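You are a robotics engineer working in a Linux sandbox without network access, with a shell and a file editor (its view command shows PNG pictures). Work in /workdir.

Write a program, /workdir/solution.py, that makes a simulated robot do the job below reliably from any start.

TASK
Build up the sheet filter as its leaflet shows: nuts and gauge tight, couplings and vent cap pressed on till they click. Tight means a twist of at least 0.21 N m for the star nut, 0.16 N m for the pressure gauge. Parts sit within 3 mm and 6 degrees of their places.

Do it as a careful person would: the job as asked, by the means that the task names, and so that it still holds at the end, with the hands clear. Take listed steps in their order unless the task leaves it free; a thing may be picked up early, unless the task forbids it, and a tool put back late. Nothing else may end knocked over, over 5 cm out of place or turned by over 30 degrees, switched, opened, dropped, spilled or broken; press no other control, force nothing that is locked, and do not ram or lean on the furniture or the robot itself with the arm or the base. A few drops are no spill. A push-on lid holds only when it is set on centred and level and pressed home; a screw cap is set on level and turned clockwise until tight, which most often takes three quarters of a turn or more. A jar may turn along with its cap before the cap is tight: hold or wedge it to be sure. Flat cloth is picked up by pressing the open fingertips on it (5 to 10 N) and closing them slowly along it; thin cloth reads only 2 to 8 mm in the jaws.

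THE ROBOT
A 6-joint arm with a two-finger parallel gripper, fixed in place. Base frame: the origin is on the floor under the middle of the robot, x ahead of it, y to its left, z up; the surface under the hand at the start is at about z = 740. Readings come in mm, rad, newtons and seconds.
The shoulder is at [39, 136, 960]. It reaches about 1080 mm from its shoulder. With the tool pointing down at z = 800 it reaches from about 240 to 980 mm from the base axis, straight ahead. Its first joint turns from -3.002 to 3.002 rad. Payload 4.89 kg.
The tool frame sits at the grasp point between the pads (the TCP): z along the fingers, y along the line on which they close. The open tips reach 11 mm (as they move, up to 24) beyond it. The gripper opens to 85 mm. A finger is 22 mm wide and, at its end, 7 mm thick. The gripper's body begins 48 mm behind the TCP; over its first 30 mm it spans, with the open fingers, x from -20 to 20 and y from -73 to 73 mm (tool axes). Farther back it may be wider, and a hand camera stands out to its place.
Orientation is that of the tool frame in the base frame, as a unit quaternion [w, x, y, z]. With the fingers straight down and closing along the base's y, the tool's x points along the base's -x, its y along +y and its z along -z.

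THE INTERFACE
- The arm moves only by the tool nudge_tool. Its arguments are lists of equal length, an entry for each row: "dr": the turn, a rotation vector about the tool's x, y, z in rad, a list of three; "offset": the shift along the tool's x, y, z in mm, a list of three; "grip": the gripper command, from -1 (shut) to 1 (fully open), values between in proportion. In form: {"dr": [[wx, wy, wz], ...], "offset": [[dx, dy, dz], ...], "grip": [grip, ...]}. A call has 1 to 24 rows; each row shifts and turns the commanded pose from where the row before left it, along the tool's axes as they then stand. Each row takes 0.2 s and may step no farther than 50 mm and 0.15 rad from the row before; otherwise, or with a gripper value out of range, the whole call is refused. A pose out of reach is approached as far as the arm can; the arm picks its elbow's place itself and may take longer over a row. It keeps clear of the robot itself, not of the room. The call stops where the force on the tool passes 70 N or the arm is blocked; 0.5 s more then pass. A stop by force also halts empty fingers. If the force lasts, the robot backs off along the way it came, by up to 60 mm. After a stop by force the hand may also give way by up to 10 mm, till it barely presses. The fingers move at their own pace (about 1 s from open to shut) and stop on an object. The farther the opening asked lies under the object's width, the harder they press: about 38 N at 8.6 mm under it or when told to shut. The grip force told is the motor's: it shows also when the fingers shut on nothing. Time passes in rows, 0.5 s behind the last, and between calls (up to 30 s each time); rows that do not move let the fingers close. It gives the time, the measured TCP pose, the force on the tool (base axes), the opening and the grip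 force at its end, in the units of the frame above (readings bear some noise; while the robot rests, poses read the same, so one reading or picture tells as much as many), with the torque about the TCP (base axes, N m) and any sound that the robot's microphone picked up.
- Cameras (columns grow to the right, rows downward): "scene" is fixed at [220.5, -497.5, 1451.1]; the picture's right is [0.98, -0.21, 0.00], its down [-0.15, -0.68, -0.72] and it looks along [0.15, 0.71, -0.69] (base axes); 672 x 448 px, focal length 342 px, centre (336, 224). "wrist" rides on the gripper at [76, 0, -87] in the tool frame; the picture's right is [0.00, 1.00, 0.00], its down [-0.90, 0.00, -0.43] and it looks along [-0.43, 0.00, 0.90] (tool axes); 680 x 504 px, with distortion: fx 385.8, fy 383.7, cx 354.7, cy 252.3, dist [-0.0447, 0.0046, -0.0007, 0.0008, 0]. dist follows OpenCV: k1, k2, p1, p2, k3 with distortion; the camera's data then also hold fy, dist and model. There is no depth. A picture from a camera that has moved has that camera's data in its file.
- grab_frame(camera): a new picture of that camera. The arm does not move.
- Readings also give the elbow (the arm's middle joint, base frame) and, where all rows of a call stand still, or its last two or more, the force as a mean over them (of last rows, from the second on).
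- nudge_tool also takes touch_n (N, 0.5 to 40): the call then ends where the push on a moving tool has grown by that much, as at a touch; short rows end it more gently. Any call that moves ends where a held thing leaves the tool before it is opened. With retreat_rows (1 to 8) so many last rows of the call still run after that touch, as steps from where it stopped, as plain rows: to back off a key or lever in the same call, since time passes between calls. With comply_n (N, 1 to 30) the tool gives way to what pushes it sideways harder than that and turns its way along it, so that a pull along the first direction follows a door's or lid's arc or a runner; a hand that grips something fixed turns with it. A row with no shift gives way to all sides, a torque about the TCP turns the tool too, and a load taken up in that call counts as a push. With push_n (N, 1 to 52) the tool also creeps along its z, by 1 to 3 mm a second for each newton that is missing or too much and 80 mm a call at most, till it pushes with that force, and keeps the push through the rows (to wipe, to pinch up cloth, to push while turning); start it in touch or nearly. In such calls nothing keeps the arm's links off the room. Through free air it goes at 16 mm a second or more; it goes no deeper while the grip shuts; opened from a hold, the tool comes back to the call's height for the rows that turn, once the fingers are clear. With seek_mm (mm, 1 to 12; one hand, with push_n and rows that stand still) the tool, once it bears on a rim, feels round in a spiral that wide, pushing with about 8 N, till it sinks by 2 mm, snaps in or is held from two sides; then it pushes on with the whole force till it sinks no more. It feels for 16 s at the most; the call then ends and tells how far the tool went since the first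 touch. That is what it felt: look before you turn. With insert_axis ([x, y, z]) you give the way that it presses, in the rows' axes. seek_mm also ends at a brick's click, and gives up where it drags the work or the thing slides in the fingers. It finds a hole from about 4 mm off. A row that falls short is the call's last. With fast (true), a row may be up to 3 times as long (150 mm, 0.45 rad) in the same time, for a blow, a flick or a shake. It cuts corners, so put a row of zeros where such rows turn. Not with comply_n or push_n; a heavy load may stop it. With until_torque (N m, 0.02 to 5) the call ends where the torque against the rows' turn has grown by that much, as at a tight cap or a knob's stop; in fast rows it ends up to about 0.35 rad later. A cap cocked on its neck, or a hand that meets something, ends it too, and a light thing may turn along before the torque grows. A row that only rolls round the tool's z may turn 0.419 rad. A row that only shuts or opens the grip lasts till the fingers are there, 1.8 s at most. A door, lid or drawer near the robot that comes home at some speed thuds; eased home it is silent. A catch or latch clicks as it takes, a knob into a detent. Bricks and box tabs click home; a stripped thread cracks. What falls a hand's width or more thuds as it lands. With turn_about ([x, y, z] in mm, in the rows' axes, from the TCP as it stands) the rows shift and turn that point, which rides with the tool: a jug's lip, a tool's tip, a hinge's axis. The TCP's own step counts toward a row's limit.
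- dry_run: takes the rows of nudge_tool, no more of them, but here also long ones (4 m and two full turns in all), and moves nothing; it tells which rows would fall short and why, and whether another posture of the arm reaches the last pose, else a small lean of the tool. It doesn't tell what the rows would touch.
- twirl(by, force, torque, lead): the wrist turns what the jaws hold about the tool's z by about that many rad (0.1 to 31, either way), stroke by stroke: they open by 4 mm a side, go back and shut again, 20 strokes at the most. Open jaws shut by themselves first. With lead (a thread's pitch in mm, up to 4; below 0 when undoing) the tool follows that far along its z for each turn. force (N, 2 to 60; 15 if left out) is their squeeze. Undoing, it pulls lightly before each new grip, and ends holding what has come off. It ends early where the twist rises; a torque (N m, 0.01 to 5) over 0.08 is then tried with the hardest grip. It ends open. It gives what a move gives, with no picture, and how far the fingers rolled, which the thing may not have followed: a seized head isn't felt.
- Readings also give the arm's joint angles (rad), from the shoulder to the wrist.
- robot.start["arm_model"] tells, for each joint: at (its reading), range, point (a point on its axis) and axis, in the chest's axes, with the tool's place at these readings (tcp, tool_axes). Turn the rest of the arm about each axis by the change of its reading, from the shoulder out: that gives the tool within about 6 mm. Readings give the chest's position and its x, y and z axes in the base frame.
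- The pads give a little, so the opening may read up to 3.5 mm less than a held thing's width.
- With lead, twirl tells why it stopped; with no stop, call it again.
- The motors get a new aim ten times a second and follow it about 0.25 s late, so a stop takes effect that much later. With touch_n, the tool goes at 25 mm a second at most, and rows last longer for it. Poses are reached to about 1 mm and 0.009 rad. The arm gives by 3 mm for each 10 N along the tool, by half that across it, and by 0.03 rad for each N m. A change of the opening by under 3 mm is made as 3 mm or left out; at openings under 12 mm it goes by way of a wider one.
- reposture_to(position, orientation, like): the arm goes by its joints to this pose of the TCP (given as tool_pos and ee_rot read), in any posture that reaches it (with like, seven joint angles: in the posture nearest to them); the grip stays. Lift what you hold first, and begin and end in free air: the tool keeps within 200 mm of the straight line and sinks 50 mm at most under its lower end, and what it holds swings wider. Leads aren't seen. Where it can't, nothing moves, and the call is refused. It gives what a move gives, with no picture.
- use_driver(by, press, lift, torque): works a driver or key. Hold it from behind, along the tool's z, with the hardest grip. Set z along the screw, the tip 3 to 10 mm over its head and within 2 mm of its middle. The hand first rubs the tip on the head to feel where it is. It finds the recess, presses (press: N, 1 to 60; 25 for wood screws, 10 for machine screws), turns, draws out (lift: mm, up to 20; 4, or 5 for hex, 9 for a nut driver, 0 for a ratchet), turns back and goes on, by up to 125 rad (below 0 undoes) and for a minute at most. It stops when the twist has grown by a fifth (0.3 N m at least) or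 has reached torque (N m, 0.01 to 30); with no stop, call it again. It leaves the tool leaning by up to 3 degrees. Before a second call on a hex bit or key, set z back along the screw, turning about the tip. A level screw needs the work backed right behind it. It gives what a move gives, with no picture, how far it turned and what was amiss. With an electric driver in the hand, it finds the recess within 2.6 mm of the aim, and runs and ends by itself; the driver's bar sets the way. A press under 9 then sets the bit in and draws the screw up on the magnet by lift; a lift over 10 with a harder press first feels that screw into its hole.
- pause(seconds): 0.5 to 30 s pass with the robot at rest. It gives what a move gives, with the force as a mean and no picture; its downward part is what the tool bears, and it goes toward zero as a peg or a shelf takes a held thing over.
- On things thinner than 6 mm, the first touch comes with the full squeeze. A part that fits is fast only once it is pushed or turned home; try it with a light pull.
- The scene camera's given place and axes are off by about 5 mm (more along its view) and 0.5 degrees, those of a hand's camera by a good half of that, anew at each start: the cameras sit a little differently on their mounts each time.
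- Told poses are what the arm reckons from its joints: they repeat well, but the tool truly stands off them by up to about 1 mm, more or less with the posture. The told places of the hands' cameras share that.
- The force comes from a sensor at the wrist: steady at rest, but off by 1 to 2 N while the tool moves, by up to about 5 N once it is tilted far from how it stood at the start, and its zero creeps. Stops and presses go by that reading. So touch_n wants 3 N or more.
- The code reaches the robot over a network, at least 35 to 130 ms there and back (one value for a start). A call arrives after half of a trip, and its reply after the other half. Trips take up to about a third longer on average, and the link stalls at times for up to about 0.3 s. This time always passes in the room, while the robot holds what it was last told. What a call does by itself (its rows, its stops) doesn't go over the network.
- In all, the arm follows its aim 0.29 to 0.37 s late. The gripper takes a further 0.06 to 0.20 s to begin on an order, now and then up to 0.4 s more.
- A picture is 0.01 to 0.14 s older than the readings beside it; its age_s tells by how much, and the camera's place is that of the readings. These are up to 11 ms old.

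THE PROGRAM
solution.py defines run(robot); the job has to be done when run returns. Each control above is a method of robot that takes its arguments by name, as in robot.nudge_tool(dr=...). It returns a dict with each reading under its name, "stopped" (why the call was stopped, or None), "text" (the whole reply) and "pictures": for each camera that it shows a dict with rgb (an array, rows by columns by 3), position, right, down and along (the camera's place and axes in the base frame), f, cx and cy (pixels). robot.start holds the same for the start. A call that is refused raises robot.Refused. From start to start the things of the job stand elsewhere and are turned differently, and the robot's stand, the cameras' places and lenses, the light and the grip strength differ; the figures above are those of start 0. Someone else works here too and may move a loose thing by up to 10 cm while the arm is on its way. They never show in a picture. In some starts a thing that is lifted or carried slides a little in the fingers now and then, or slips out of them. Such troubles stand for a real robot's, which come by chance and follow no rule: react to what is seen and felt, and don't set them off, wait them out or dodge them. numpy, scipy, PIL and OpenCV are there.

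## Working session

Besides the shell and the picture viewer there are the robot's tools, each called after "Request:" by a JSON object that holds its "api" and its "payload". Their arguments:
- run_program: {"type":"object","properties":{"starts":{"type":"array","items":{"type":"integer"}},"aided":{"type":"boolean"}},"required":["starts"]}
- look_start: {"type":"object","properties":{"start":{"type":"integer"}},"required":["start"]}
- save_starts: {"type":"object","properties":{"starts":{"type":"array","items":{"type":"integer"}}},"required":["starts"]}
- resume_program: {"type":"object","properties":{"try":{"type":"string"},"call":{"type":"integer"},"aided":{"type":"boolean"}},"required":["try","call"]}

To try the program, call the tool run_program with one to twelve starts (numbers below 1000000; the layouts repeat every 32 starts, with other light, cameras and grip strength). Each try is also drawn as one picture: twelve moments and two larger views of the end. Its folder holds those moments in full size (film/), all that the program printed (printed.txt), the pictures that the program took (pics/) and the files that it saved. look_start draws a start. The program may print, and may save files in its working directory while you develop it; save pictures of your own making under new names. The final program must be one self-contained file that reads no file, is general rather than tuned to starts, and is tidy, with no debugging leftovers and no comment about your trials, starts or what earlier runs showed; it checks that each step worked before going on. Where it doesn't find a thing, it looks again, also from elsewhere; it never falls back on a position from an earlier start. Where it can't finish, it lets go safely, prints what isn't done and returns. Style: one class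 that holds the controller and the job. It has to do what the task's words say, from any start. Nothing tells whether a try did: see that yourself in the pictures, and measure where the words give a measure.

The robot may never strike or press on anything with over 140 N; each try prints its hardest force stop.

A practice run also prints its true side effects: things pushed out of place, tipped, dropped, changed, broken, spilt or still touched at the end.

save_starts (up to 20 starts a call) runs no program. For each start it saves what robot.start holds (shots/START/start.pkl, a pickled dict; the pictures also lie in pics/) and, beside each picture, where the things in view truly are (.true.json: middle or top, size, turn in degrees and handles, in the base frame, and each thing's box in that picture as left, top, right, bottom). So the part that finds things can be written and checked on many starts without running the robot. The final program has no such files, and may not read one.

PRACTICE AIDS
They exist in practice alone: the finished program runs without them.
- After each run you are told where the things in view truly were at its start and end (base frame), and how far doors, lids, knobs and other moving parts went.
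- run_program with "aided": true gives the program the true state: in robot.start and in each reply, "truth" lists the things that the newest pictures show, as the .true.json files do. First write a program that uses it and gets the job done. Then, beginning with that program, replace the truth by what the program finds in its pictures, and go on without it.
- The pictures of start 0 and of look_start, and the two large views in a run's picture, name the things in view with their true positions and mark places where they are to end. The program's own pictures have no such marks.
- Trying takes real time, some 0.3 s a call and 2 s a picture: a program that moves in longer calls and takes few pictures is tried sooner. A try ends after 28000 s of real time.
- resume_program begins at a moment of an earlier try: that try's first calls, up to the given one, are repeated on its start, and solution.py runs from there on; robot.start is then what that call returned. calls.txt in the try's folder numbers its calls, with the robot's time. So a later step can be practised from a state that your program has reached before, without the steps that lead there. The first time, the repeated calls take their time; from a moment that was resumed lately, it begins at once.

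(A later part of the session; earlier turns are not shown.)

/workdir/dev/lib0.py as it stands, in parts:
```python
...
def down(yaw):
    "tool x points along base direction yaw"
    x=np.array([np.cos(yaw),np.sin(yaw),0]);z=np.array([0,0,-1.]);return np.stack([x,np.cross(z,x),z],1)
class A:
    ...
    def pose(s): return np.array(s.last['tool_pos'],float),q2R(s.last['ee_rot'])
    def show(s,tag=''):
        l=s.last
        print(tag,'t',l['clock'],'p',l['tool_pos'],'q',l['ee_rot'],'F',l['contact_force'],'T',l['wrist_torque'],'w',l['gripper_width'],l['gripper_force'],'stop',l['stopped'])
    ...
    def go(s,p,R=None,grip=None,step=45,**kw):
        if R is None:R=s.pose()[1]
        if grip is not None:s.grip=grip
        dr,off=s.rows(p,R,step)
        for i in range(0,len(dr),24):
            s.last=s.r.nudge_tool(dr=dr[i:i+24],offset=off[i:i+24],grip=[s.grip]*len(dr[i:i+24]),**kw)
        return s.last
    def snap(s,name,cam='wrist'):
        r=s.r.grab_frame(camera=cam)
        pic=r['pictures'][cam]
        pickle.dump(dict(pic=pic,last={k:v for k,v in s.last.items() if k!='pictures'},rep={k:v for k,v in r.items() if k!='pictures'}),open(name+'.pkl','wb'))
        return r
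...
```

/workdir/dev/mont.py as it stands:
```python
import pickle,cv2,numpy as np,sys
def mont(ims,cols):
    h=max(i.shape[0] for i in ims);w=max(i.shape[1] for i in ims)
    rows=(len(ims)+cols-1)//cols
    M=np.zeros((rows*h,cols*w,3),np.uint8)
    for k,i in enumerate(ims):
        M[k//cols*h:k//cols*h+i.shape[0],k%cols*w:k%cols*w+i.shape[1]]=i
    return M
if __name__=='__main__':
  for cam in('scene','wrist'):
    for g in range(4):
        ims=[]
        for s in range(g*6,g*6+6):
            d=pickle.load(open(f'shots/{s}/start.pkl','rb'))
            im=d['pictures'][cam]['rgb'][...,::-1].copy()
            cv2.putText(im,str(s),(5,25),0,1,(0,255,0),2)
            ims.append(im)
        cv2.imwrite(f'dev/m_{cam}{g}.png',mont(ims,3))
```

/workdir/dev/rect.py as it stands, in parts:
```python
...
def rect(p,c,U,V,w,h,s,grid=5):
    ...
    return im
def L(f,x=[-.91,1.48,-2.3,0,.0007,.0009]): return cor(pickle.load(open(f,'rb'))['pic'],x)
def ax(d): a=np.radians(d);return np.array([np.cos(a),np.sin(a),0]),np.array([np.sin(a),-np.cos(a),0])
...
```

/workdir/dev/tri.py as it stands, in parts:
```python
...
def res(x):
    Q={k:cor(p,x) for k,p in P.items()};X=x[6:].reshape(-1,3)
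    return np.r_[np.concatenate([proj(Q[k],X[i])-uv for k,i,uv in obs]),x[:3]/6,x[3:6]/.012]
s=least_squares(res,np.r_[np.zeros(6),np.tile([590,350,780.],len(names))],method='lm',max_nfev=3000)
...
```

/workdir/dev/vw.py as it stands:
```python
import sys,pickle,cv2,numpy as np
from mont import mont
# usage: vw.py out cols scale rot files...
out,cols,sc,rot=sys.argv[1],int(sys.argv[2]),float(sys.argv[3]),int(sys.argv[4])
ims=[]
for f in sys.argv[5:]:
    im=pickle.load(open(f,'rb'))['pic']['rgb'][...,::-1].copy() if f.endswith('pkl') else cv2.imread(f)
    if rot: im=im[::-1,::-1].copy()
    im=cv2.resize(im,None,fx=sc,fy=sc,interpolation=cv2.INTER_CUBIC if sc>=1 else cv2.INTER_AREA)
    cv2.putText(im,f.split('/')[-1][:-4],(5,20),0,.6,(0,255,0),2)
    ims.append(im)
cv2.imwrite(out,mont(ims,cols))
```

```bash
cd /workdir/dev; export OMP_NUM_THREADS=1 OPENBLAS_NUM_THREADS=1; sed -i 's|x\[:3\]/6,x\[3:6\]/.012|(x[:3]-[-1.587,.488,4.114])*100,(x[3:6]-np.radians([-.135,.165,.087]))*1e5|' tri.py; timeout 100 python3 tri.py | tail -26
sed -i 's/x=\[-.91,1.48,-2.3,0,.0007,.0009\]/x=[-1.587,.488,4.114,-.00236,.00288,.00152]/' rect.py
cat > t.py <<'E'
from rect import *
R='../runs/006_start0/'
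ims=[rect(L(R+'cr0.pkl'),[371,353,750.5],*ax(-63-0),60,40,12),rect(L(R+'collar0.pkl'),[677,37,749],*ax(0),40,40,12),rect(L(R+'nut0.pkl'),[752,79,760],*ax(137),40,40,12)]
for n,c,az in (('nut1',[752,79,750],6),('gauge1',[158,402,755],68.5),('cb1',[293,389,750],53)):
    ims.append(rect(L(R+n+'.pkl'),c,ax(az-90)[0],-(np.array([0,0,1.])*np.cos(np.radians(35))+ax(az)[0]*np.sin(np.radians(35))),50,44,12))
ims.append(rect(L(R+'red0.pkl'),np.array([472,257,752])+40*ax(-50)[0],*ax(-50),60,60,10))
im=pickle.load(open('../shots/5/start.pkl','rb'))['pictures']['scene']['rgb'][:140,280:440,::-1]
ims.append(cv2.resize((255*(im/255)**.5).astype(np.uint8),None,fx=4,fy=4,interpolation=cv2.INTER_CUBIC))
im=pickle.load(open('../shots/29/start.pkl','rb'))['pictures']['scene']['rgb'][:150,320:480,::-1]
ims.append(cv2.resize((255*(im/255)**.5).astype(np.uint8),None,fx=4,fy=4,interpolation=cv2.INTER_CUBIC))
cv2.imwrite('a.png',mont(ims,3))
E
python3 t.py
```

```text
[-1.59  0.49  4.11] [-0.14  0.17  0.09] 0.5105188048285035
[597.88 385.84 777.07] -45.041909214378194
bBL [-88.32  34.97  11.9 ]
bBR [87.84 34.93 12.14]
bFL [-88.22 -91.16  11.3 ]
bFR [ 87.72 -91.12  12.26]
blue [ 60.06 -74.26  43.23]
db [ 60.37 -74.01  30.  ]
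dr [-60.73 -74.27  28.88]
fL [-52.5    0.03  37.05]
fR [52.5  -0.03 37.09]
kBL [-63.89  25.14  36.74]
kFL [-64.09 -25.1   37.83]
kFR [ 64.26 -24.94  37.29]
mBL [-73.01 -61.57  28.34]
mBR [ 74.4  -62.22  28.48]
mFL [-72.81 -85.9   29.32]
mFR [ 73.47 -86.11  28.62]
pBL [-99.15  45.97   8.21]
pBR [99.87 46.76  6.27]
pFL [ -98.9  -102.26    7.25]
pFR [  99.1  -102.04    7.2 ]
red [-60.08 -74.03  42.53]
stud [  0.2  -74.04  39.49]
tL [-51.96  -0.07 127.08]
tR [ 51.75  -0.2  127.87]
```

View /workdir/dev/a.png

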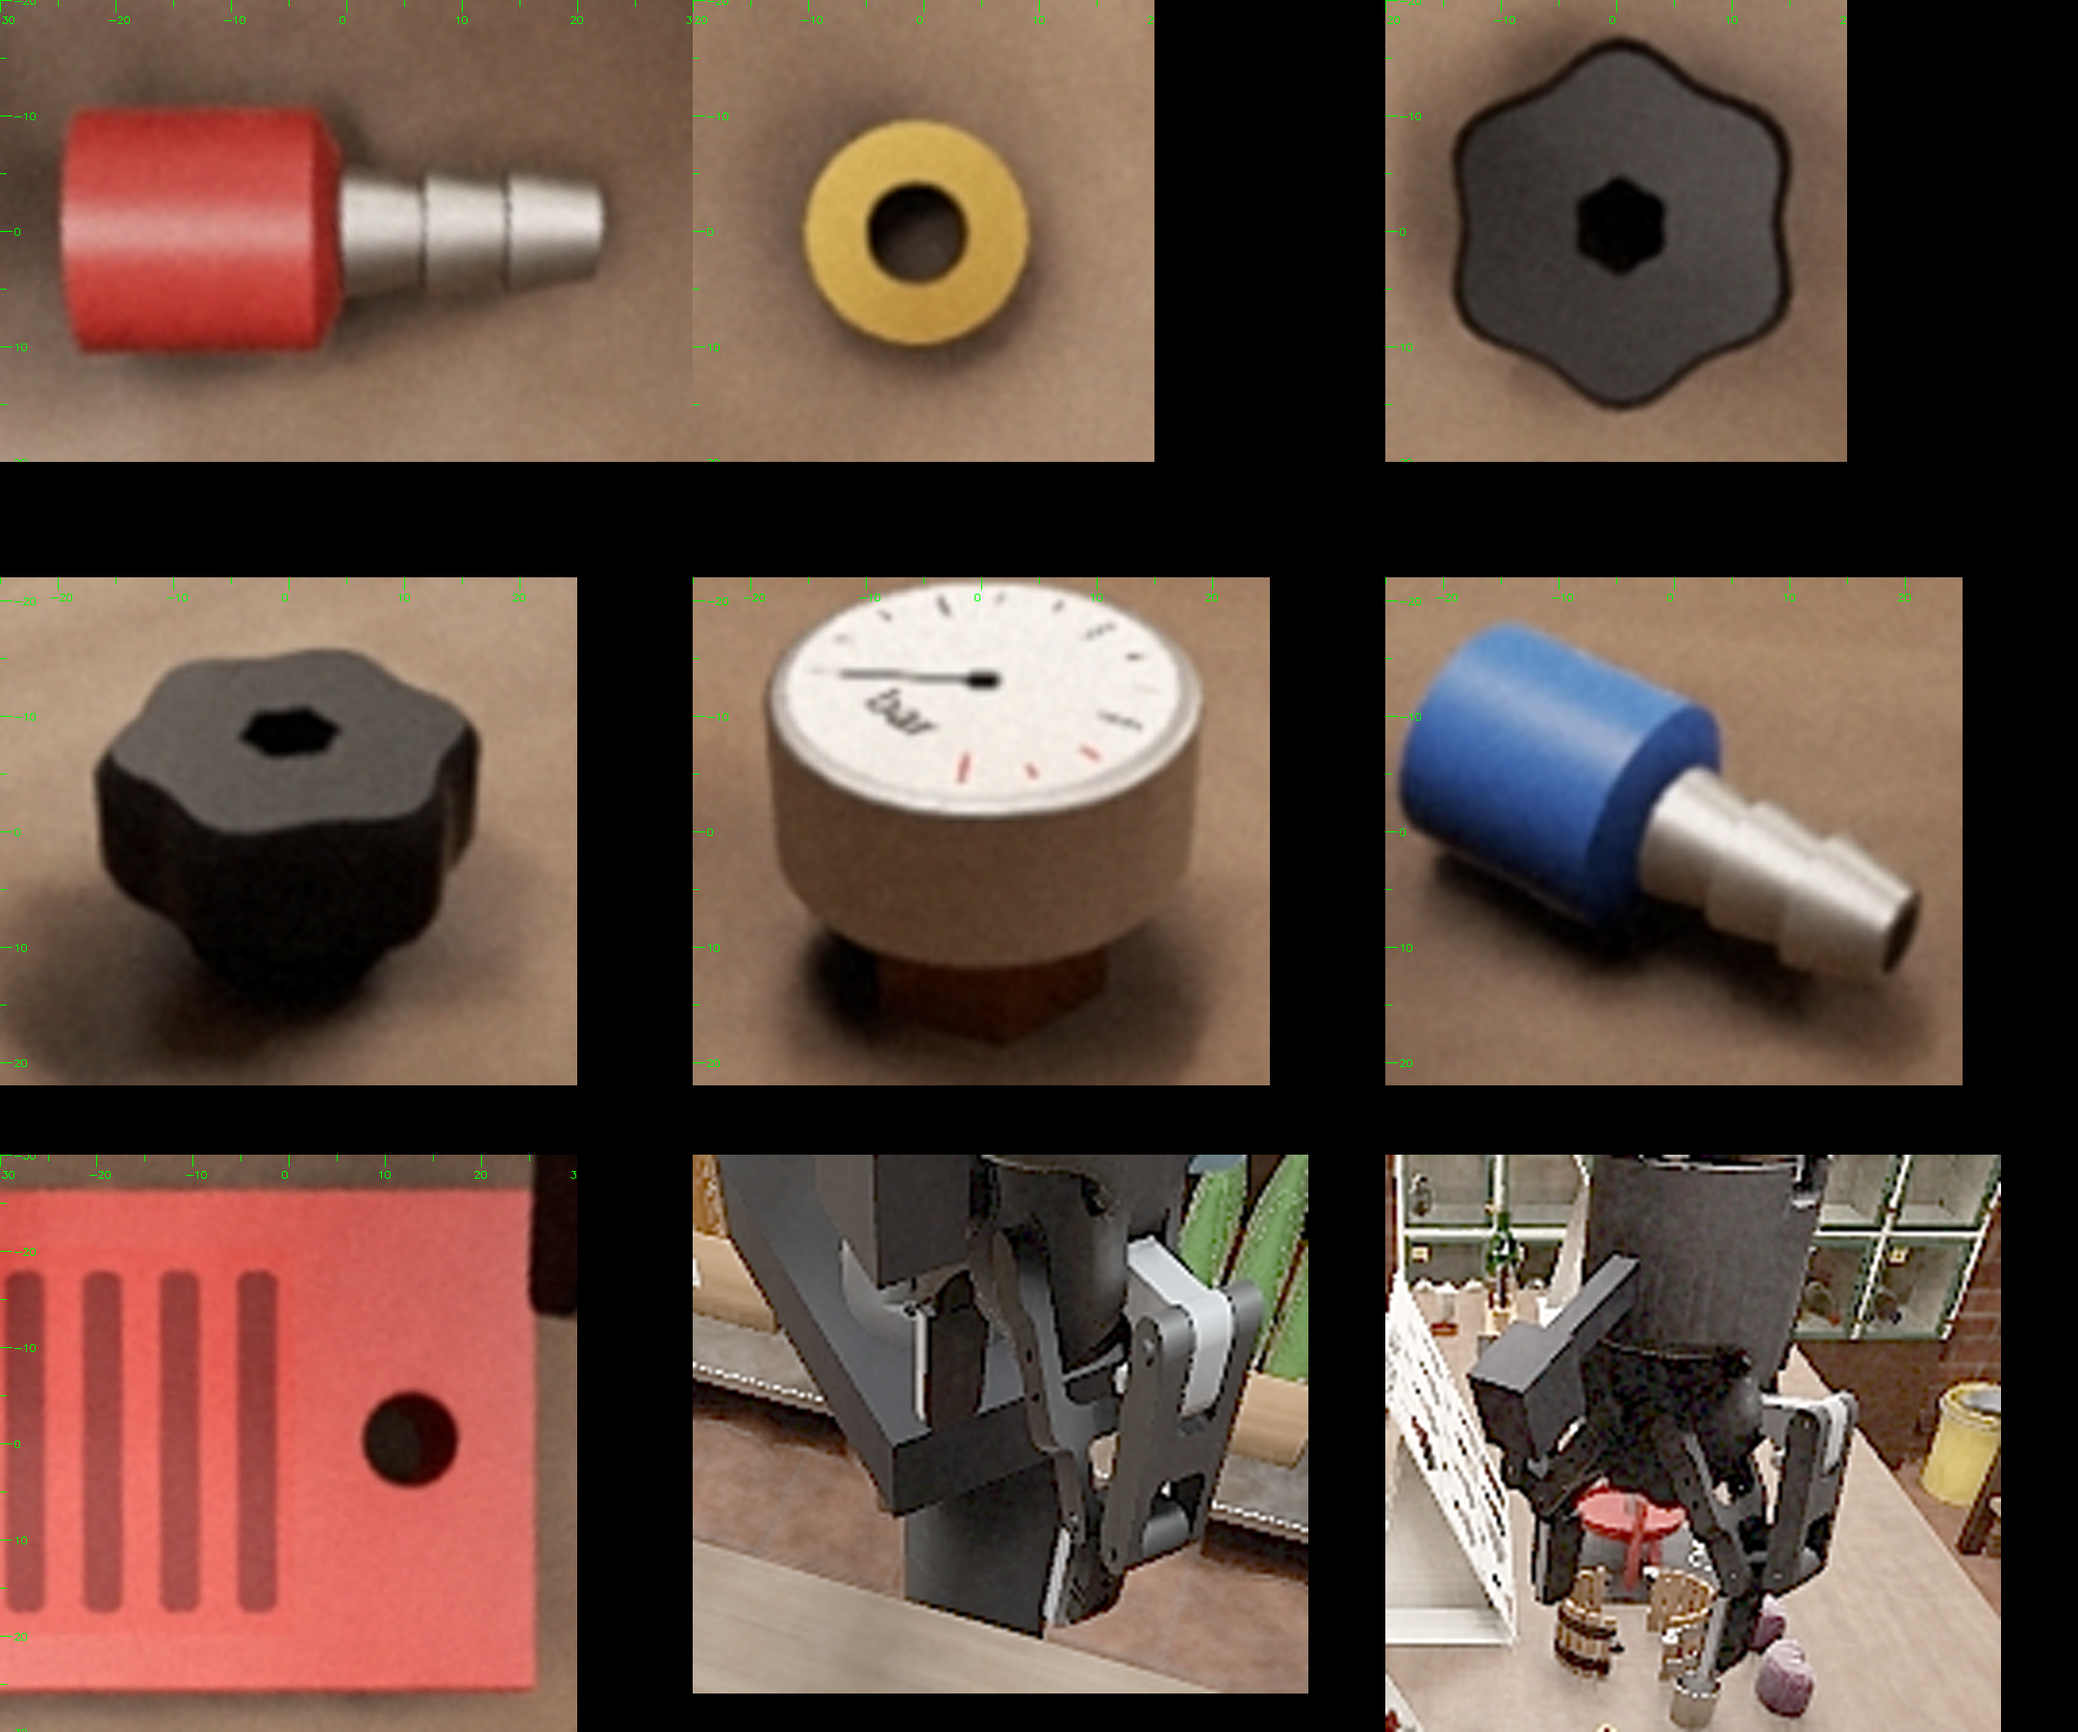

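```bash
cd /workdir; cat >> dev/lib0.py <<'E'
def G(w): return float(np.clip(w/42.5-1,-1,1))
def reach(w): return 11+np.sqrt(57.1**2-(w/2-4.9)**2)-43.0
class B(A):
    def full(s,tag=''):
        s.show(tag)
        known=('clock','tool_pos','ee_rot','contact_force','wrist_torque','gripper_width','gripper_force','joint angles','elbow','joints allow','chest')
        for l in s.last['text'].split('\n'):
            if not l.startswith(known):print('    >>',l)
    def fine(s,p,R,n=3,tol=.15):
        for i in range(n+1):
            s.go(p,R)
            p1,R1=s.pose()
            if np.linalg.norm(p1-p)<tol and Rot.from_matrix(R1.T@R).magnitude()<.003:break
        return i
    def width(s,w,rows=1):
        s.grip=G(w);s.last=s.r.nudge_tool(dr=[[0,0,0]]*rows,offset=[[0,0,0]]*rows,grip=[s.grip]*rows)
    def still(s,rows=3,**kw):
        s.last=s.r.nudge_tool(dr=[[0,0,0]]*rows,offset=[[0,0,0]]*rows,grip=[s.grip]*rows,**kw)
    def yawnear(s,yaw,period=np.pi):
        p,R=s.pose();y0=np.arctan2(p[1],p[0]-60)+np.pi
        return down(y0+(yaw-y0+period/2)%period-period/2)
O=np.array([597.88,385.84,740]);BY=np.radians(-45.04);U=np.array([np.cos(BY),np.sin(BY),0]);V=np.array([-U[1],U[0],0]);Z=np.array([0,0,1.])
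E
cat > dev/e1.py <<'E'
def run(robot):
    a=B(robot)
    R=down(np.pi+.4)
    a.go([480,100,800],R)
    for w in (85,62,52,36,19,0):
        a.width(w);a.fine([480,100,740+reach(w)+4],R)
        a.go([480,100,740+reach(w)-4],R,step=1,touch_n=3);a.full(f'touch {w} model {reach(w):.1f}')
        a.still();a.full('still')
        a.go([480,100,780],R)
    items=[('sheet',[357,477],-56,752,4),('plate',[562,96],84,740,12),('sheet',[425,523],-56,752,4),('plate',[472,257],-50,740,12)]
    top=778
    for k,(nm,c,yaw,z0,h) in enumerate(items):
        a.go([*a.pose()[0][:2],920]);a.width(64)
        a.go([*c,920]);R=a.yawnear(np.radians(yaw));a.go([*c,830],R)
        tip=z0-1.5 if nm=='sheet' else z0+2
        a.fine([*c,tip+reach(52)],R);a.full('at')
        a.width(49 if nm=='sheet' else 44);a.full('grip');a.still();a.full('grip')
        a.go([*c,920],R);a.still();a.full('lift');a.snap(f'held{k}')
        R=down(BY+np.pi);off=tip+reach(52)-z0
        a.go([*O[:2],920],R);n=a.fine([*O[:2],868+off+4],R);a.full(f'over {n}');a.snap(f'over{k}')
        a.go([*O[:2],868+off-14],R,step=2,touch_n=4);a.full('in')
        if a.last['stopped']:return
        a.go([*O[:2],top+off-2],R,step=5,touch_n=4);a.full('down');a.snap(f'down{k}');a.snap(f'sdown{k}','scene')
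        a.width(64);a.full('open');a.go([*O[:2],920],R);a.snap(f'after{k}');top+=h
E
cat dev/lib0.py dev/e1.py > solution.py
```

```text
(no output)
```

Request:
{"api": "run_program", "payload": {"starts": [0], "aided": true}}

```text
start 0: the program ran to its end; ended at 87 s after 69 calls; force stops 0; side effects: sf sheet1 is still touched; picture: runs/007_start0/film.png
truly, at the start (base frame, mm): filter sheet middle [357.0, 477.0, 754.0], turned -56.0 degrees; filter plate middle [562.0, 96.0, 746.0], turned 84.0 degrees; filter sheet middle [425.0, 523.0, 754.0], turned -56.0 degrees; filter plate middle [472.0, 257.0, 746.0], turned -50.0 degrees; filter sheet middle [493.0, 570.0, 754.0], turned -56.0 degrees; filter plate middle [785.0, 223.0, 746.0], turned -13.0 degrees; filter sheet middle [560.0, 616.0, 754.0], turned -56.0 degrees; pressure cover middle [789.0, 383.0, 752.0], turned 136.0 degrees; thrust collar middle [934.0, 322.0, 744.0], turned -93.0 degrees; thrust collar middle [677.0, 37.0, 744.0], turned 88.0 degrees; star nut middle [752.0, 79.0, 750.0], turned 137.0 degrees; star nut middle [972.0, 220.0, 750.0], turned -116.0 degrees; pressure gauge middle [158.0, 402.0, 755.0], turned -73.0 degrees; hose coupling middle [371.0, 353.0, 750.0], turned -63.0 degrees; hose coupling middle [293.0, 389.0, 750.0], turned -71.0 degrees
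truly, at the end (base frame, mm): filter sheet middle [598.0, 386.0, 869.0], turned 135.0 degrees; filter plate middle [576.0, 168.0, 746.0], turned 83.0 degrees; filter sheet middle [425.0, 523.0, 754.0], turned -56.0 degrees; filter plate middle [472.0, 257.0, 746.0], turned -50.0 degrees; filter sheet middle [493.0, 570.0, 754.0], turned -56.0 degrees; filter plate middle [785.0, 223.0, 746.0], turned -13.0 degrees; filter sheet middle [560.0, 616.0, 754.0], turned -56.0 degrees; pressure cover middle [789.0, 383.0, 752.0], turned 136.0 degrees; thrust collar middle [677.0, 37.0, 744.0], turned 88.0 degrees; star nut middle [752.0, 79.0, 750.0], turned 137.0 degrees; star nut middle [972.0, 220.0, 750.0], turned -116.0 degrees; pressure gauge middle [158.0, 402.0, 755.0], turned -73.0 degrees; hose coupling middle [371.0, 353.0, 750.0], turned -63.0 degrees; hose coupling middle [293.0, 389.0, 750.0], turned -71.0 degrees; vent cap middle [725.0, 480.0, 749.0], turned -147.0 degrees; sheet rest middle [459.0, 547.0, 746.0], turned -56.0 degrees
0.0, 0.4] T [0.01, 0.05, 0.01] w 36.4 0.0 stop None
    >> mean force: [0.26, 0.08, 0.49]
touch 19 model 24.9 t 45.7 p [480.2, 100.3, 764.2] q [0.002, -0.199, 0.98, 0.0] F [0.1, 0.4, 0.0] T [-0.06, 0.01, 0.0] w 19.2 0.1 stop stopped in row 8: the force on the tool changed by as much as was asked; the commanded pose now lies on the row's line, as far along as the tool got
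    >> stopped in row 8: the force on the tool changed by as much as was asked; the commanded pose now lies on the row's line, as far along as the tool got
still t 47.0 p [480.2, 100.3, 764.2] q [0.001, -0.199, 0.98, 0.001] F [0.0, 0.1, 0.0] T [0.0, 0.0, 0.01] w 19.2 0.1 stop None
    >> mean force: [0.16, 0.34, 0.03]
touch 0 model 24.9 t 55.4 p [480.5, 99.5, 764.2] q [-0.003, -0.199, 0.98, -0.001] F [0.1, 0.3, 0.5] T [-0.03, 0.03, 0.01] w 0.0 28.4 stop stopped in row 8: the force on the tool changed by as much as was asked; the commanded pose now lies on the row's line, as far along as the tool got
    >> stopped in row 8: the force on the tool changed by as much as was asked; the commanded pose now lies on the row's line, as far along as the tool got
still t 56.9 p [480.5, 99.5, 764.2] q [-0.003, -0.199, 0.98, -0.001] F [0.2, 0.0, -0.1] T [-0.01, 0.03, 0.02] w 0.0 27.8 stop None
    >> mean force: [0.24, 0.23, 0.29]
at t 71.2 p [357.3, 477.4, 772.1] q [0.003, 0.883, -0.469, 0.0] F [0.1, -0.2, 0.1] T [0.04, 0.01, 0.0] w 64.0 0.1 stop None
grip t 72.5 p [357.4, 477.5, 772.4] q [-0.002, 0.883, -0.469, -0.002] F [0.5, -0.2, 0.1] T [0.03, 0.06, 0.01] w 52.0 16.2 stop None
    >> mean force: [0.45, -0.1, -0.11]
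grip t 73.8 p [357.3, 477.5, 772.4] q [-0.002, 0.883, -0.469, -0.002] F [0.5, -0.2, -0.3] T [0.02, 0.07, 0.02] w 52.0 17.0 stop None
    >> mean force: [0.56, -0.06, -0.13]
lift t 76.6 p [356.5, 477.4, 920.0] q [0.003, 0.883, -0.469, 0.002] F [0.4, 0.1, -0.4] T [-0.01, 0.07, -0.01] w 52.0 17.1 stop None
    >> mean force: [0.35, 0.05, -0.44]
over 3 t 85.5 p [597.5, 385.4, 891.8] q [0.0, 0.382, 0.924, 0.0] F [0.0, 0.4, -0.2] T [-0.05, 0.01, 0.01] w 52.0 17.2 stop None
in t 87.1 p [598.4, 385.8, 887.6] q [0.0, 0.382, 0.924, -0.001] F [0.4, -0.2, -0.4] T [0.0, 0.12, -0.01] w 52.0 16.6 stop stopped in row 5: the force on the tool changed by as much as was asked; the commanded pose now lies on the row's line, as far along as the tool got
    >> stopped in row 5: the force on the tool changed by as much as was asked; the commanded pose now lies on the row's line, as far along as the tool got
```

```bash
cd /workdir/dev; R=../runs/007_start0; head -30 $R/printed.txt | cut -c1-230; cat $R/calls.txt | tail -22 | tr '\n' ';'; python3 vw.py a.png 2 1.4 0 $R/held0.pkl $R/over0.pkl
```

```text
touch 85 model 11.0 t 8.9 p [480.3, 100.6, 750.8] q [0.0, -0.196, 0.981, 0.001] F [0.3, 0.1, 1.0] T [-0.05, 0.08, 0.0] w 85.2 0.4 stop stopped in row 8: the force on the tool changed by as much as was asked; the commanded pose now
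    >> stopped in row 8: the force on the tool changed by as much as was asked; the commanded pose now lies on the row's line, as far along as the tool got
still t 10.2 p [480.3, 100.6, 750.8] q [0.0, -0.196, 0.981, 0.001] F [0.5, 0.0, 0.8] T [-0.05, 0.09, -0.02] w 85.2 0.2 stop None
    >> mean force: [0.33, -0.01, 0.71]
touch 62 model 18.8 t 18.1 p [480.4, 99.4, 758.5] q [0.0, -0.197, 0.98, 0.001] F [0.0, 0.3, 0.7] T [-0.03, 0.05, 0.01] w 62.4 0.1 stop stopped in row 8: the force on the tool changed by as much as was asked; the commanded pose now
    >> stopped in row 8: the force on the tool changed by as much as was asked; the commanded pose now lies on the row's line, as far along as the tool got
still t 19.4 p [480.4, 99.4, 758.5] q [0.0, -0.197, 0.98, 0.001] F [0.2, 0.0, 0.3] T [0.01, 0.03, 0.01] w 62.4 0.0 stop None
    >> mean force: [0.26, 0.17, 0.31]
touch 52 model 21.1 t 27.3 p [479.6, 100.2, 760.6] q [0.0, -0.199, 0.98, 0.001] F [0.2, 0.0, 0.3] T [-0.01, 0.01, 0.01] w 52.4 0.5 stop stopped in row 7: the force on the tool changed by as much as was asked; the commanded pose no
    >> stopped in row 7: the force on the tool changed by as much as was asked; the commanded pose now lies on the row's line, as far along as the tool got
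still t 28.6 p [479.5, 100.2, 760.6] q [-0.001, -0.199, 0.98, 0.001] F [0.2, 0.3, 0.4] T [-0.05, 0.01, 0.0] w 52.4 0.1 stop None
    >> mean force: [0.35, 0.15, 0.48]
touch 36 model 23.6 t 36.3 p [479.3, 99.6, 762.8] q [-0.002, -0.198, 0.98, 0.0] F [0.3, 0.2, 0.7] T [-0.05, 0.06, 0.0] w 36.4 0.1 stop stopped in row 7: the force on the tool changed by as much as was asked; the commanded pose now
    >> stopped in row 7: the force on the tool changed by as much as was asked; the commanded pose now lies on the row's line, as far along as the tool got
still t 37.6 p [479.3, 99.6, 762.8] q [-0.002, -0.198, 0.98, 0.0] F [0.4, 0.0, 0.4] T [0.01, 0.05, 0.01] w 36.4 0.0 stop None
    >> mean force: [0.26, 0.08, 0.49]
touch 19 model 24.9 t 45.7 p [480.2, 100.3, 764.2] q [0.002, -0.199, 0.98, 0.0] F [0.1, 0.4, 0.0] T [-0.06, 0.01, 0.0] w 19.2 0.1 stop stopped in row 8: the force on the tool changed by as much as was asked; the commanded pose now
    >> stopped in row 8: the force on the tool changed by as much as was asked; the commanded pose now lies on the row's line, as far along as the tool got
still t 47.0 p [480.2, 100.3, 764.2] q [0.001, -0.199, 0.98, 0.001] F [0.0, 0.1, 0.0] T [0.0, 0.0, 0.01] w 19.2 0.1 stop None
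    >> mean force: [0.16, 0.34, 0.03]
touch 0 model 24.9 t 55.4 p [480.5, 99.5, 764.2] q [-0.003, -0.199, 0.98, -0.001] F [0.1, 0.3, 0.5] T [-0.03, 0.03, 0.01] w 0.0 28.4 stop stopped in row 8: the force on the tool changed by as much as was asked; the commanded pose 
    >> stopped in row 8: the force on the tool changed by as much as was asked; the commanded pose now lies on the row's line, as far along as the tool got
still t 56.9 p [480.5, 99.5, 764.2] q [-0.003, -0.199, 0.98, -0.001] F [0.2, 0.0, -0.1] T [-0.01, 0.03, 0.02] w 0.0 27.8 stop None
    >> mean force: [0.24, 0.23, 0.29]
at t 71.2 p [357.3, 477.4, 772.1] q [0.003, 0.883, -0.469, 0.0] F [0.1, -0.2, 0.1] T [0.04, 0.01, 0.0] w 64.0 0.1 stop None
grip t 72.5 p [357.4, 477.5, 772.4] q [-0.002, 0.883, -0.469, -0.002] F [0.5, -0.2, 0.1] T [0.03, 0.06, 0.01] w 52.0 16.2 stop None
    >> mean force: [0.45, -0.1, -0.11]
grip t 73.8 p [357.3, 477.5, 772.4] q [-0.002, 0.883, -0.469, -0.002] F [0.5, -0.2, -0.3] T [0.02, 0.07, 0.02] w 52.0 17.0 stop None
    >> mean force: [0.56, -0.06, -0.13]
lift t 76.6 p [356.5, 477.4, 920.0] q [0.003, 0.883, -0.469, 0.002] F [0.4, 0.1, -0.4] T [-0.01, 0.07, -0.01] w 52.0 17.1 stop None
48 56.9 s nudge_tool;49 57.8 s nudge_tool;50 59.3 s nudge_tool;51 61.0 s nudge_tool;52 63.7 s nudge_tool;53 67.2 s nudge_tool;54 68.3 s nudge_tool;55 69.2 s nudge_tool;56 70.1 s nudge_tool;57 71.2 s nudge_tool;58 72.5 s nudge_tool;59 73.8 s nudge_tool;60 75.3 s nudge_tool;61 76.6 s nudge_tool;62 76.6 s grab_frame;63 81.9 s nudge_tool;64 82.8 s nudge_tool;65 83.7 s nudge_tool;66 84.6 s nudge_tool;67 85.5 s nudge_tool;68 85.7 s grab_frame;69 87.1 s nudge_tool;
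```

View /workdir/dev/a.png

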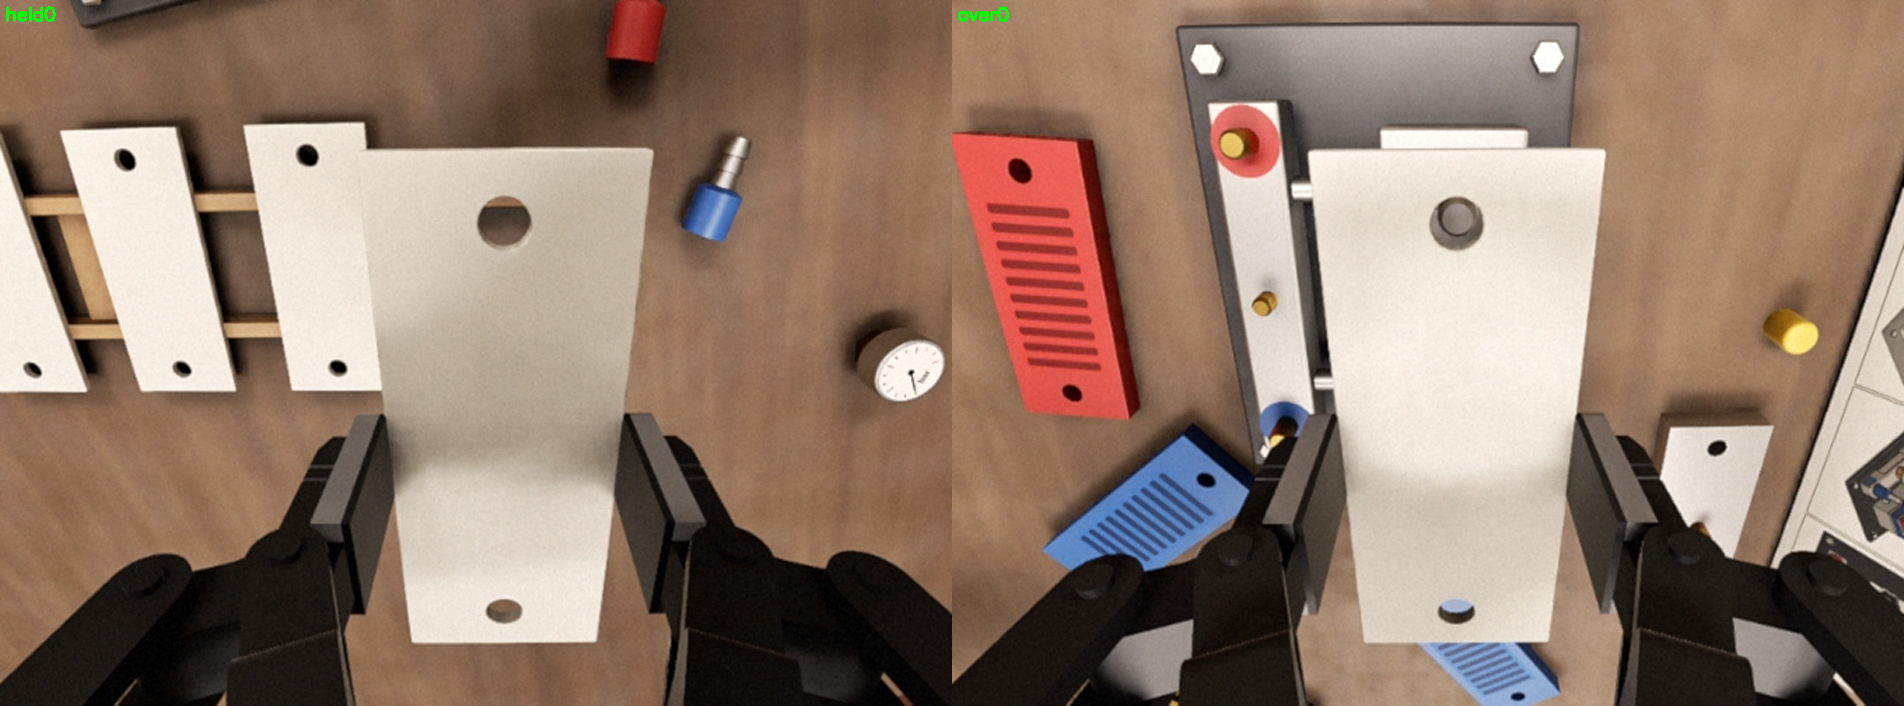

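```bash
cd /workdir; cat > dev/e1.py <<'E'
np.set_printoptions(precision=2,suppress=True,linewidth=200)
def run(robot):
    a=B(robot)
    pc,Rc=a.pose()
    def step(d,n=1,rv=(0,0,0),tail=0,tag='',**kw):
        nonlocal pc,Rc
        d=np.array(d,float);rv=np.array(rv,float);dr=[];off=[]
        for i in range(n):
            off.append((Rc.T@d/n).tolist());dr.append((rv/n).tolist());Rc=Rc@Rot.from_rotvec(rv/n).as_matrix()
        pc=pc+d
        dr+=[[0,0,0]]*tail;off+=[[0,0,0]]*tail
        t=a.last['clock']
        a.last=robot.nudge_tool(dr=dr,offset=off,grip=[1]*len(dr),**kw)
        p,R=a.pose();print(tag,d,n,rv,tail,kw,'err',p-pc,'mrad',Rot.from_matrix(R@Rc.T).as_rotvec()*1000,'dt %.1f'%(a.last['clock']-t))
    step([0,0,0]);step([50,-50,-200],6);step([0,0,0]);step([0,0,0],3)
    for i in range(5):step([.3,0,0])
    for i in range(5):step([0,-.1,0])
    for i in range(3):step([0,0,-1])
    for i in range(3):step([0,0,-5],5)
    for i in range(3):step([0,0,-5],5,touch_n=4)
    for i in range(3):step([0,0,5],1)
    for i in range(3):step([0,0,0],1,[0,0,.002])
    for i in range(3):step([0,0,0],2,[0,0,.4])
    for i in range(3):step([0,0,0],2,[0,0,-.4])
    for i in range(4):step([30*(-1)**i,0,0],1)
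    for i in range(4):step([1*(-1)**i,0,0],1)
    for i in range(4):step([0,.5*(-1)**i,0],1,tail=3)
    for i in range(4):step([0,0,-.4],1,tail=2)
    a.last=robot.pause(seconds=2);p,R=a.pose();print(p-pc)
    step([0,0,0]);step([0,0,0],3,comply_n=2);step([0,0,0])
    r=robot.dry_run(dr=[[0,0,0]],offset=[[-700,0,0]],grip=[1]);print(r)
    r=robot.dry_run(dr=[[0,0,0]],offset=[[-100,0,0]],grip=[1]);print(r)
E
cat dev/lib0.py dev/e1.py > solution.py
```

```text
(no output)
```

Request:
{"api": "run_program", "payload": {"starts": [0], "aided": true}}

```text
start 0: the program ran to its end; ended at 64 s after 57 calls; force stops 0; side effects: none; picture: runs/008_start0/film.png
truly, at the start (base frame, mm): filter sheet middle [357.0, 477.0, 754.0], turned -56.0 degrees; filter plate middle [562.0, 96.0, 746.0], turned 84.0 degrees; filter sheet middle [425.0, 523.0, 754.0], turned -56.0 degrees; filter plate middle [472.0, 257.0, 746.0], turned -50.0 degrees; filter sheet middle [493.0, 570.0, 754.0], turned -56.0 degrees; filter plate middle [785.0, 223.0, 746.0], turned -13.0 degrees; filter sheet middle [560.0, 616.0, 754.0], turned -56.0 degrees; pressure cover middle [789.0, 383.0, 752.0], turned 136.0 degrees; thrust collar middle [934.0, 322.0, 744.0], turned -93.0 degrees; thrust collar middle [677.0, 37.0, 744.0], turned 88.0 degrees; star nut middle [752.0, 79.0, 750.0], turned 137.0 degrees; star nut middle [972.0, 220.0, 750.0], turned -116.0 degrees; pressure gauge middle [158.0, 402.0, 755.0], turned -73.0 degrees; hose coupling middle [371.0, 353.0, 750.0], turned -63.0 degrees; hose coupling middle [293.0, 389.0, 750.0], turned -71.0 degrees
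truly, at the end (base frame, mm): filter sheet middle [357.0, 477.0, 754.0], turned -56.0 degrees; filter plate middle [562.0, 96.0, 746.0], turned 84.0 degrees; filter sheet middle [425.0, 523.0, 754.0], turned -56.0 degrees; filter plate middle [472.0, 257.0, 746.0], turned -50.0 degrees; filter plate middle [785.0, 223.0, 746.0], turned -13.0 degrees; pressure cover middle [789.0, 383.0, 752.0], turned 136.0 degrees; thrust collar middle [677.0, 37.0, 744.0], turned 88.0 degrees; star nut middle [752.0, 79.0, 750.0], turned 137.0 degrees; star nut middle [972.0, 220.0, 750.0], turned -116.0 degrees; pressure gauge middle [158.0, 402.0, 755.0], turned -73.0 degrees; hose coupling middle [371.0, 353.0, 750.0], turned -63.0 degrees; hose coupling middle [293.0, 389.0, 750.0], turned -71.0 degrees; mash bag middle [863.0, -14.0, 766.0], turned -45.0 degrees; sheet rest middle [459.0, 547.0, 746.0], turned -56.0 degrees; must cup middle [905.0, 85.0, 761.0], turned -45.0 degrees
863.0, -14.0, 766.0], 'size': [100.0, 49.0, 52.0], 'yaw': -45.0, 'tilt': 0, 'foot_top_z': [740.0, 792.0]}], 'pictures': {}}
{'stopped': None, 'text': 'every row is in reach', 'every row is in reach': '', 'truth': [{'name': 'filter sheet', 'centre': [357.0, 477.0, 754.0], 'size': [130.0, 52.0, 4.0], 'yaw': -56.0, 'tilt': 0, 'foot_top_z': [752.0, 756.0]}, {'name': 'filter plate', 'centre': [562.0, 96.0, 746.0], 'size': [130.0, 52.0, 12.0], 'yaw': 84.0, 'tilt': 0, 'foot_top_z': [740.0, 752.0]}, {'name': 'filter sheet', 'centre': [425.0, 523.0, 754.0], 'size': [130.0, 52.0, 4.0], 'yaw': -56.0, 'tilt': 0, 'foot_top_z': [752.0, 756.0]}, {'name': 'filter plate', 'centre': [472.0, 257.0, 746.0], 'size': [130.0, 52.0, 12.0], 'yaw': -50.0, 'tilt': 0, 'foot_top_z': [740.0, 752.0]}, {'name': 'filter sheet',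 'centre': [493.0, 570.0, 754.0], 'size': [130.0, 52.0, 4.0], 'yaw': -56.0, 'tilt': 0, 'foot_top_z': [752.0, 756.0]}, {'name': 'filter plate', 'centre': [785.0, 223.0, 746.0], 'size': [130.0, 52.0, 12.0], 'yaw': -13.0, 'tilt': 0, 'foot_top_z': [740.0, 752.0]}, {'name': 'filter sheet', 'centre': [560.0, 616.0, 754.0], 'size': [130.0, 52.0, 4.0], 'yaw': -56.0, 'tilt': 0, 'foot_top_z': [752.0, 756.0]}, {'name': 'pressure cover', 'centre': [789.0, 383.0, 752.0], 'size': [130.0, 52.0, 25.0], 'yaw': 136.0, 'tilt': 0, 'foot_top_z': [740.0, 765.0]}, {'name': 'thrust collar', 'centre': [934.0, 322.0, 744.0], 'size': [19.0, 19.0, 9.0], 'yaw': -93.0, 'tilt': 0, 'foot_top_z': [740.0, 749.0]}, {'name': 'thrust collar', 'centre': [677.0, 37.0, 744.0], 'size': [19.0, 19.0, 9.0], 'yaw': 88.0, 'tilt': 0, 'foot_top_z': [740.0, 749.0]}, {'name': 'star nut', 'centre': [752.0, 79.0, 750.0], 'size': [32.0, 28.0, 20.0], 'yaw': 137.0, 'tilt': 0, 'foot_top_z': [740.0, 760.0]}, {'name': 'star nut', 'centre': [972.0, 220.0, 750.0], 'size': [32.0, 28.0, 20.0], 'yaw': -116.0, 'tilt': 0, 'foot_top_z': [740.0, 760.0]}, {'name': 'pressure gauge', 'centre': [158.0, 402.0, 755.0], 'size': [36.0, 36.0, 30.0], 'yaw': -73.0, 'tilt': 0, 'foot_top_z': [740.0, 770.0]}, {'name': 'hose coupling', 'centre': [371.0, 353.0, 750.0], 'size': [21.0, 21.0, 44.0], 'yaw': -63.0, 'tilt': 90, 'foot_top_z': [740.0, 761.0]}, {'name': 'hose coupling', 'centre': [293.0, 389.0, 750.0], 'size': [21.0, 21.0, 44.0], 'yaw': -71.0, 'tilt': 90, 'foot_top_z': [740.0, 761.0]}, {'name': 'mash bag', 'centre': [863.0, -14.0, 766.0], 'size': [100.0, 49.0, 52.0], 'yaw': -45.0, 'tilt': 0, 'foot_top_z': [740.0, 792.0]}], 'pictures': {}}
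```

```bash
cd /workdir; cut -c1-700 runs/008_start0/printed.txt
```

```text
 [0. 0. 0.] 1 [0. 0. 0.] 0 {} err [0. 0. 0.] mrad [0. 0. 0.] dt 1.5
 [  50.  -50. -200.] 6 [0. 0. 0.] 0 {} err [-0.4 -0.1  0.7] mrad [0. 2. 0.] dt 1.9
 [0. 0. 0.] 1 [0. 0. 0.] 0 {} err [-0.4  0.1  0.8] mrad [0. 0. 0.] dt 0.9
 [0. 0. 0.] 3 [0. 0. 0.] 0 {} err [-0.4  0.1  0.8] mrad [0. 0. 0.] dt 1.3
 [0.3 0.  0. ] 1 [0. 0. 0.] 0 {} err [-0.7  0.   0.8] mrad [0. 0. 0.] dt 0.9
 [0.3 0.  0. ] 1 [0. 0. 0.] 0 {} err [-0.1 -0.3 -0.1] mrad [0. 0. 0.] dt 0.9
 [0.3 0.  0. ] 1 [0. 0. 0.] 0 {} err [-0.4 -0.3 -0.1] mrad [0. 0. 0.] dt 0.9
 [0.3 0.  0. ] 1 [0. 0. 0.] 0 {} err [-0.7 -0.3 -0.1] mrad [0. 0. 0.] dt 0.9
 [0.3 0.  0. ] 1 [0. 0. 0.] 0 {} err [ 0.1 -0.4 -0.2] mrad [0. 0. 0.] dt 0.9
 [ 0.  -0.1  0. ] 1 [0. 0. 0.] 0 {} err [ 0.1 -0.3 -0.2] mrad [0. 0. 0.] dt 0.9
 [ 0.  -0.1  0. ] 1 [0. 0. 0.] 0 {} err [ 0.1 -0.2 -0.2] mrad [0. 0. 0.] dt 0.9
 [ 0.  -0.1  0. ] 1 [0. 0. 0.] 0 {} err [ 0.1 -0.1 -0.2] mrad [0. 0. 0.] dt 0.9
 [ 0.  -0.1  0. ] 1 [0. 0. 0.] 0 {} err [ 0.2  0.  -0.2] mrad [0. 0. 0.] dt 0.9
 [ 0.  -0.1  0. ] 1 [0. 0. 0.] 0 {} err [ 0.1  0.1 -0.2] mrad [0. 0. 0.] dt 0.9
 [ 0.  0. -1.] 1 [0. 0. 0.] 0 {} err [0.2 0.1 0.8] mrad [0. 0. 0.] dt 0.9
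 [ 0.  0. -1.] 1 [0. 0. 0.] 0 {} err [-0.   0.1  0.1] mrad [0. 0. 0.] dt 0.9
 [ 0.  0. -1.] 1 [0. 0. 0.] 0 {} err [ 0.1 -0.  -0.2] mrad [0. 0. 0.] dt 0.9
 [ 0.  0. -5.] 5 [0. 0. 0.] 0 {} err [0.1 0.2 0.6] mrad [0. 0. 0.] dt 1.7
 [ 0.  0. -5.] 5 [0. 0. 0.] 0 {} err [-0.3  0.4  0.3] mrad [0. 0. 0.] dt 1.7
 [ 0.  0. -5.] 5 [0. 0. 0.] 0 {} err [0.1 0.3 0.1] mrad [0. 2. 0.] dt 1.7
 [ 0.  0. -5.] 5 [0. 0. 0.] 0 {'touch_n': 4} err [0.2 0.2 0.6] mrad [0. 0. 0.] dt 1.7
 [ 0.  0. -5.] 5 [0. 0. 0.] 0 {'touch_n': 4} err [-0.   0.1  0.4] mrad [0. 0. 0.] dt 1.7
 [ 0.  0. -5.] 5 [0. 0. 0.] 0 {'touch_n': 4} err [ 0.1  0.2 -0.1] mrad [0. 0. 0.] dt 1.7
 [0. 0. 5.] 1 [0. 0. 0.] 0 {} err [-0.2  0.1  0.5] mrad [0. 0. 0.] dt 0.9
 [0. 0. 5.] 1 [0. 0. 0.] 0 {} err [0.1 0.1 0.5] mrad [0. 0. 0.] dt 0.9
 [0. 0. 5.] 1 [0. 0. 0.] 0 {} err [0.1 0.1 0.7] mrad [0. 0. 0.] dt 0.9
 [0. 0. 0.] 1 [0. 0. 0.] 0 {} err [0.1 0.1 0.5] mrad [-0. -0.  2.] dt 0.9
 [0. 0. 0.] 1 [0. 0. 0.] 0 {} err [0.1 0.1 0.5] mrad [-0.01  0.    4.  ] dt 0.9
 [0. 0. 0.] 1 [0. 0. 0.] 0 {} err [0.1 0.1 0.5] mrad [-0.  0. -2.] dt 0.9
 [0. 0. 0.] 2 [0.  0.  0.4] 0 {} err [0.1 0.1 0.5] mrad [-0.4   0.04  1.41] dt 1.1
 [0. 0. 0.] 2 [0.  0.  0.4] 0 {} err [0.2 0.1 0.6] mrad [-0.78  0.16 -2.21] dt 1.1
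 [0. 0. 0.] 2 [0.  0.  0.4] 0 {} err [0.2 0.1 0.6] mrad [-2.78  1.49 -3.83] dt 1.1
 [0. 0. 0.] 2 [ 0.   0.  -0.4] 0 {} err [0.2 0.1 0.6] mrad [-0.78  0.16  0.42] dt 1.1
 [0. 0. 0.] 2 [ 0.   0.  -0.4] 0 {} err [0.2 0.1 0.6] mrad [-0.4   0.04  1.41] dt 1.1
 [0. 0. 0.] 2 [ 0.   0.  -0.4] 0 {} err [0.2 0.1 0.7] mrad [-0.01  0.    0.  ] dt 1.1
 [30.  0.  0.] 1 [0. 0. 0.] 0 {} err [0.1 0.1 0.6] mrad [ 0.  2. -2.] dt 0.9
 [-30.   0.   0.] 1 [0. 0. 0.] 0 {} err [-0.3 -0.   0.1] mrad [-0.01 -2.   -2.  ] dt 0.9
 [30.  0.  0.] 1 [0. 0. 0.] 0 {} err [-0.2  0.3 -0.5] mrad [-0.  2.  0.] dt 0.9
 [-30.   0.   0.] 1 [0. 0. 0.] 0 {} err [-0.2 -0.   0.4] mrad [-0.01 -2.   -2.  ] dt 0.9
 [1. 0. 0.] 1 [0. 0. 0.] 0 {} err [-0.2 -0.3  0.6] mrad [-0.  0. -2.] dt 0.9
 [-1.  0.  0.] 1 [0. 0. 0.] 0 {} err [-0.1 -0.1  0.5] mrad [-0.  0. -2.] dt 1.0
 [1. 0. 0.] 1 [0. 0. 0.] 0 {} err [-0.2 -0.2  0.5] mrad [-0.  0. -2.] dt 0.9
 [-1.  0.  0.] 1 [0. 0. 0.] 0 {} err [ 0.1 -0.1  0.5] mrad [-0.  0. -2.] dt 0.9
 [0.  0.5 0. ] 1 [0. 0. 0.] 3 {} err [0.3 0.5 0.4] mrad [-0.  0. -2.] dt 1.5
 [ 0.  -0.5  0. ] 1 [0. 0. 0.] 3 {} err [-0.  -0.1  0.6] mrad [-0.  0. -2.] dt 1.5
 [0.  0.5 0. ] 1 [0. 0. 0.] 3 {} err [-0.   0.4  0.5] mrad [-0.  0. -2.] dt 1.5
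 [ 0.  -0.5  0. ] 1 [0. 0. 0.] 3 {} err [-0.1 -0.   0.7] mrad [-0.  0. -2.] dt 1.5
 [ 0.   0.  -0.4] 1 [0. 0. 0.] 2 {} err [-0.2 -0.  -0. ] mrad [-0.  0. -2.] dt 1.2
 [ 0.   0.  -0.4] 1 [0. 0. 0.] 2 {} err [-0.2 -0.   0.4] mrad [-0.  0. -2.] dt 1.3
 [ 0.   0.  -0.4] 1 [0. 0. 0.] 2 {} err [-0.2 -0.   0.8] mrad [-0.  0. -2.] dt 1.3
 [ 0.   0.  -0.4] 1 [0. 0. 0.] 2 {} err [-0.1 -0.1  0.2] mrad [-0.  0. -2.] dt 1.3
[-0.1 -0.1  0.2]
 [0. 0. 0.] 1 [0. 0. 0.] 0 {} err [-0.1 -0.1  0.2] mrad [-0.  0. -2.] dt 0.9
 [0. 0. 0.] 3 [0. 0. 0.] 0 {'comply_n': 2} err [-0.1 -0.1  0.2] mrad [-0.  0. -2.] dt 1.3
 [0. 0. 0.] 1 [0. 0. 0.] 0 {} err [-0.1 -0.1  0.2] mrad [-0.  0. -2.] dt 0.9
{'stopped': None, 'text': 'would fall short: row 1 (row 1: joint 3 at its end (1 is at the shoulder); short by 232.0 mm and 0.0 rad; no clear posture reaches the last pose from here)', 'would fall short': 'row 1 (row 1: joint 3 at its end (1 is at the shoulder); short by 232.0 mm and 0.0 rad; no clear posture reaches the last pose from here)', 'truth': [{'name': 'filter sheet', 'centre': [357.0, 477.0, 754.0], 'size': [130.0, 52.0, 4.0], 'yaw': -56.0, 'tilt': 0, 'foot_top_z': [752.0, 756.0]}, {'name': 'filter plate', 'centre': [562.0, 96.0, 746.0], 'size': [130.0, 52.0, 12.0], 'yaw': 84.0, 'tilt': 0, 'foot_top_z': [740.0, 752.0]}, {'name': 'filter sheet', 'centre': [425.0, 523.0, 754.0], 'si
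{'stopped': None, 'text': 'every row is in reach', 'every row is in reach': '', 'truth': [{'name': 'filter sheet', 'centre': [357.0, 477.0, 754.0], 'size': [130.0, 52.0, 4.0], 'yaw': -56.0, 'tilt': 0, 'foot_top_z': [752.0, 756.0]}, {'name': 'filter plate', 'centre': [562.0, 96.0, 746.0], 'size': [130.0, 52.0, 12.0], 'yaw': 84.0, 'tilt': 0, 'foot_top_z': [740.0, 752.0]}, {'name': 'filter sheet', 'centre': [425.0, 523.0, 754.0], 'size': [130.0, 52.0, 4.0], 'yaw': -56.0, 'tilt': 0, 'foot_top_z': [752.0, 756.0]}, {'name': 'filter plate', 'centre': [472.0, 257.0, 746.0], 'size': [130.0, 52.0, 12.0], 'yaw': -50.0, 'tilt': 0, 'foot_top_z': [740.0, 752.0]}, {'name': 'filter sheet', 'centre': [493.0,
```

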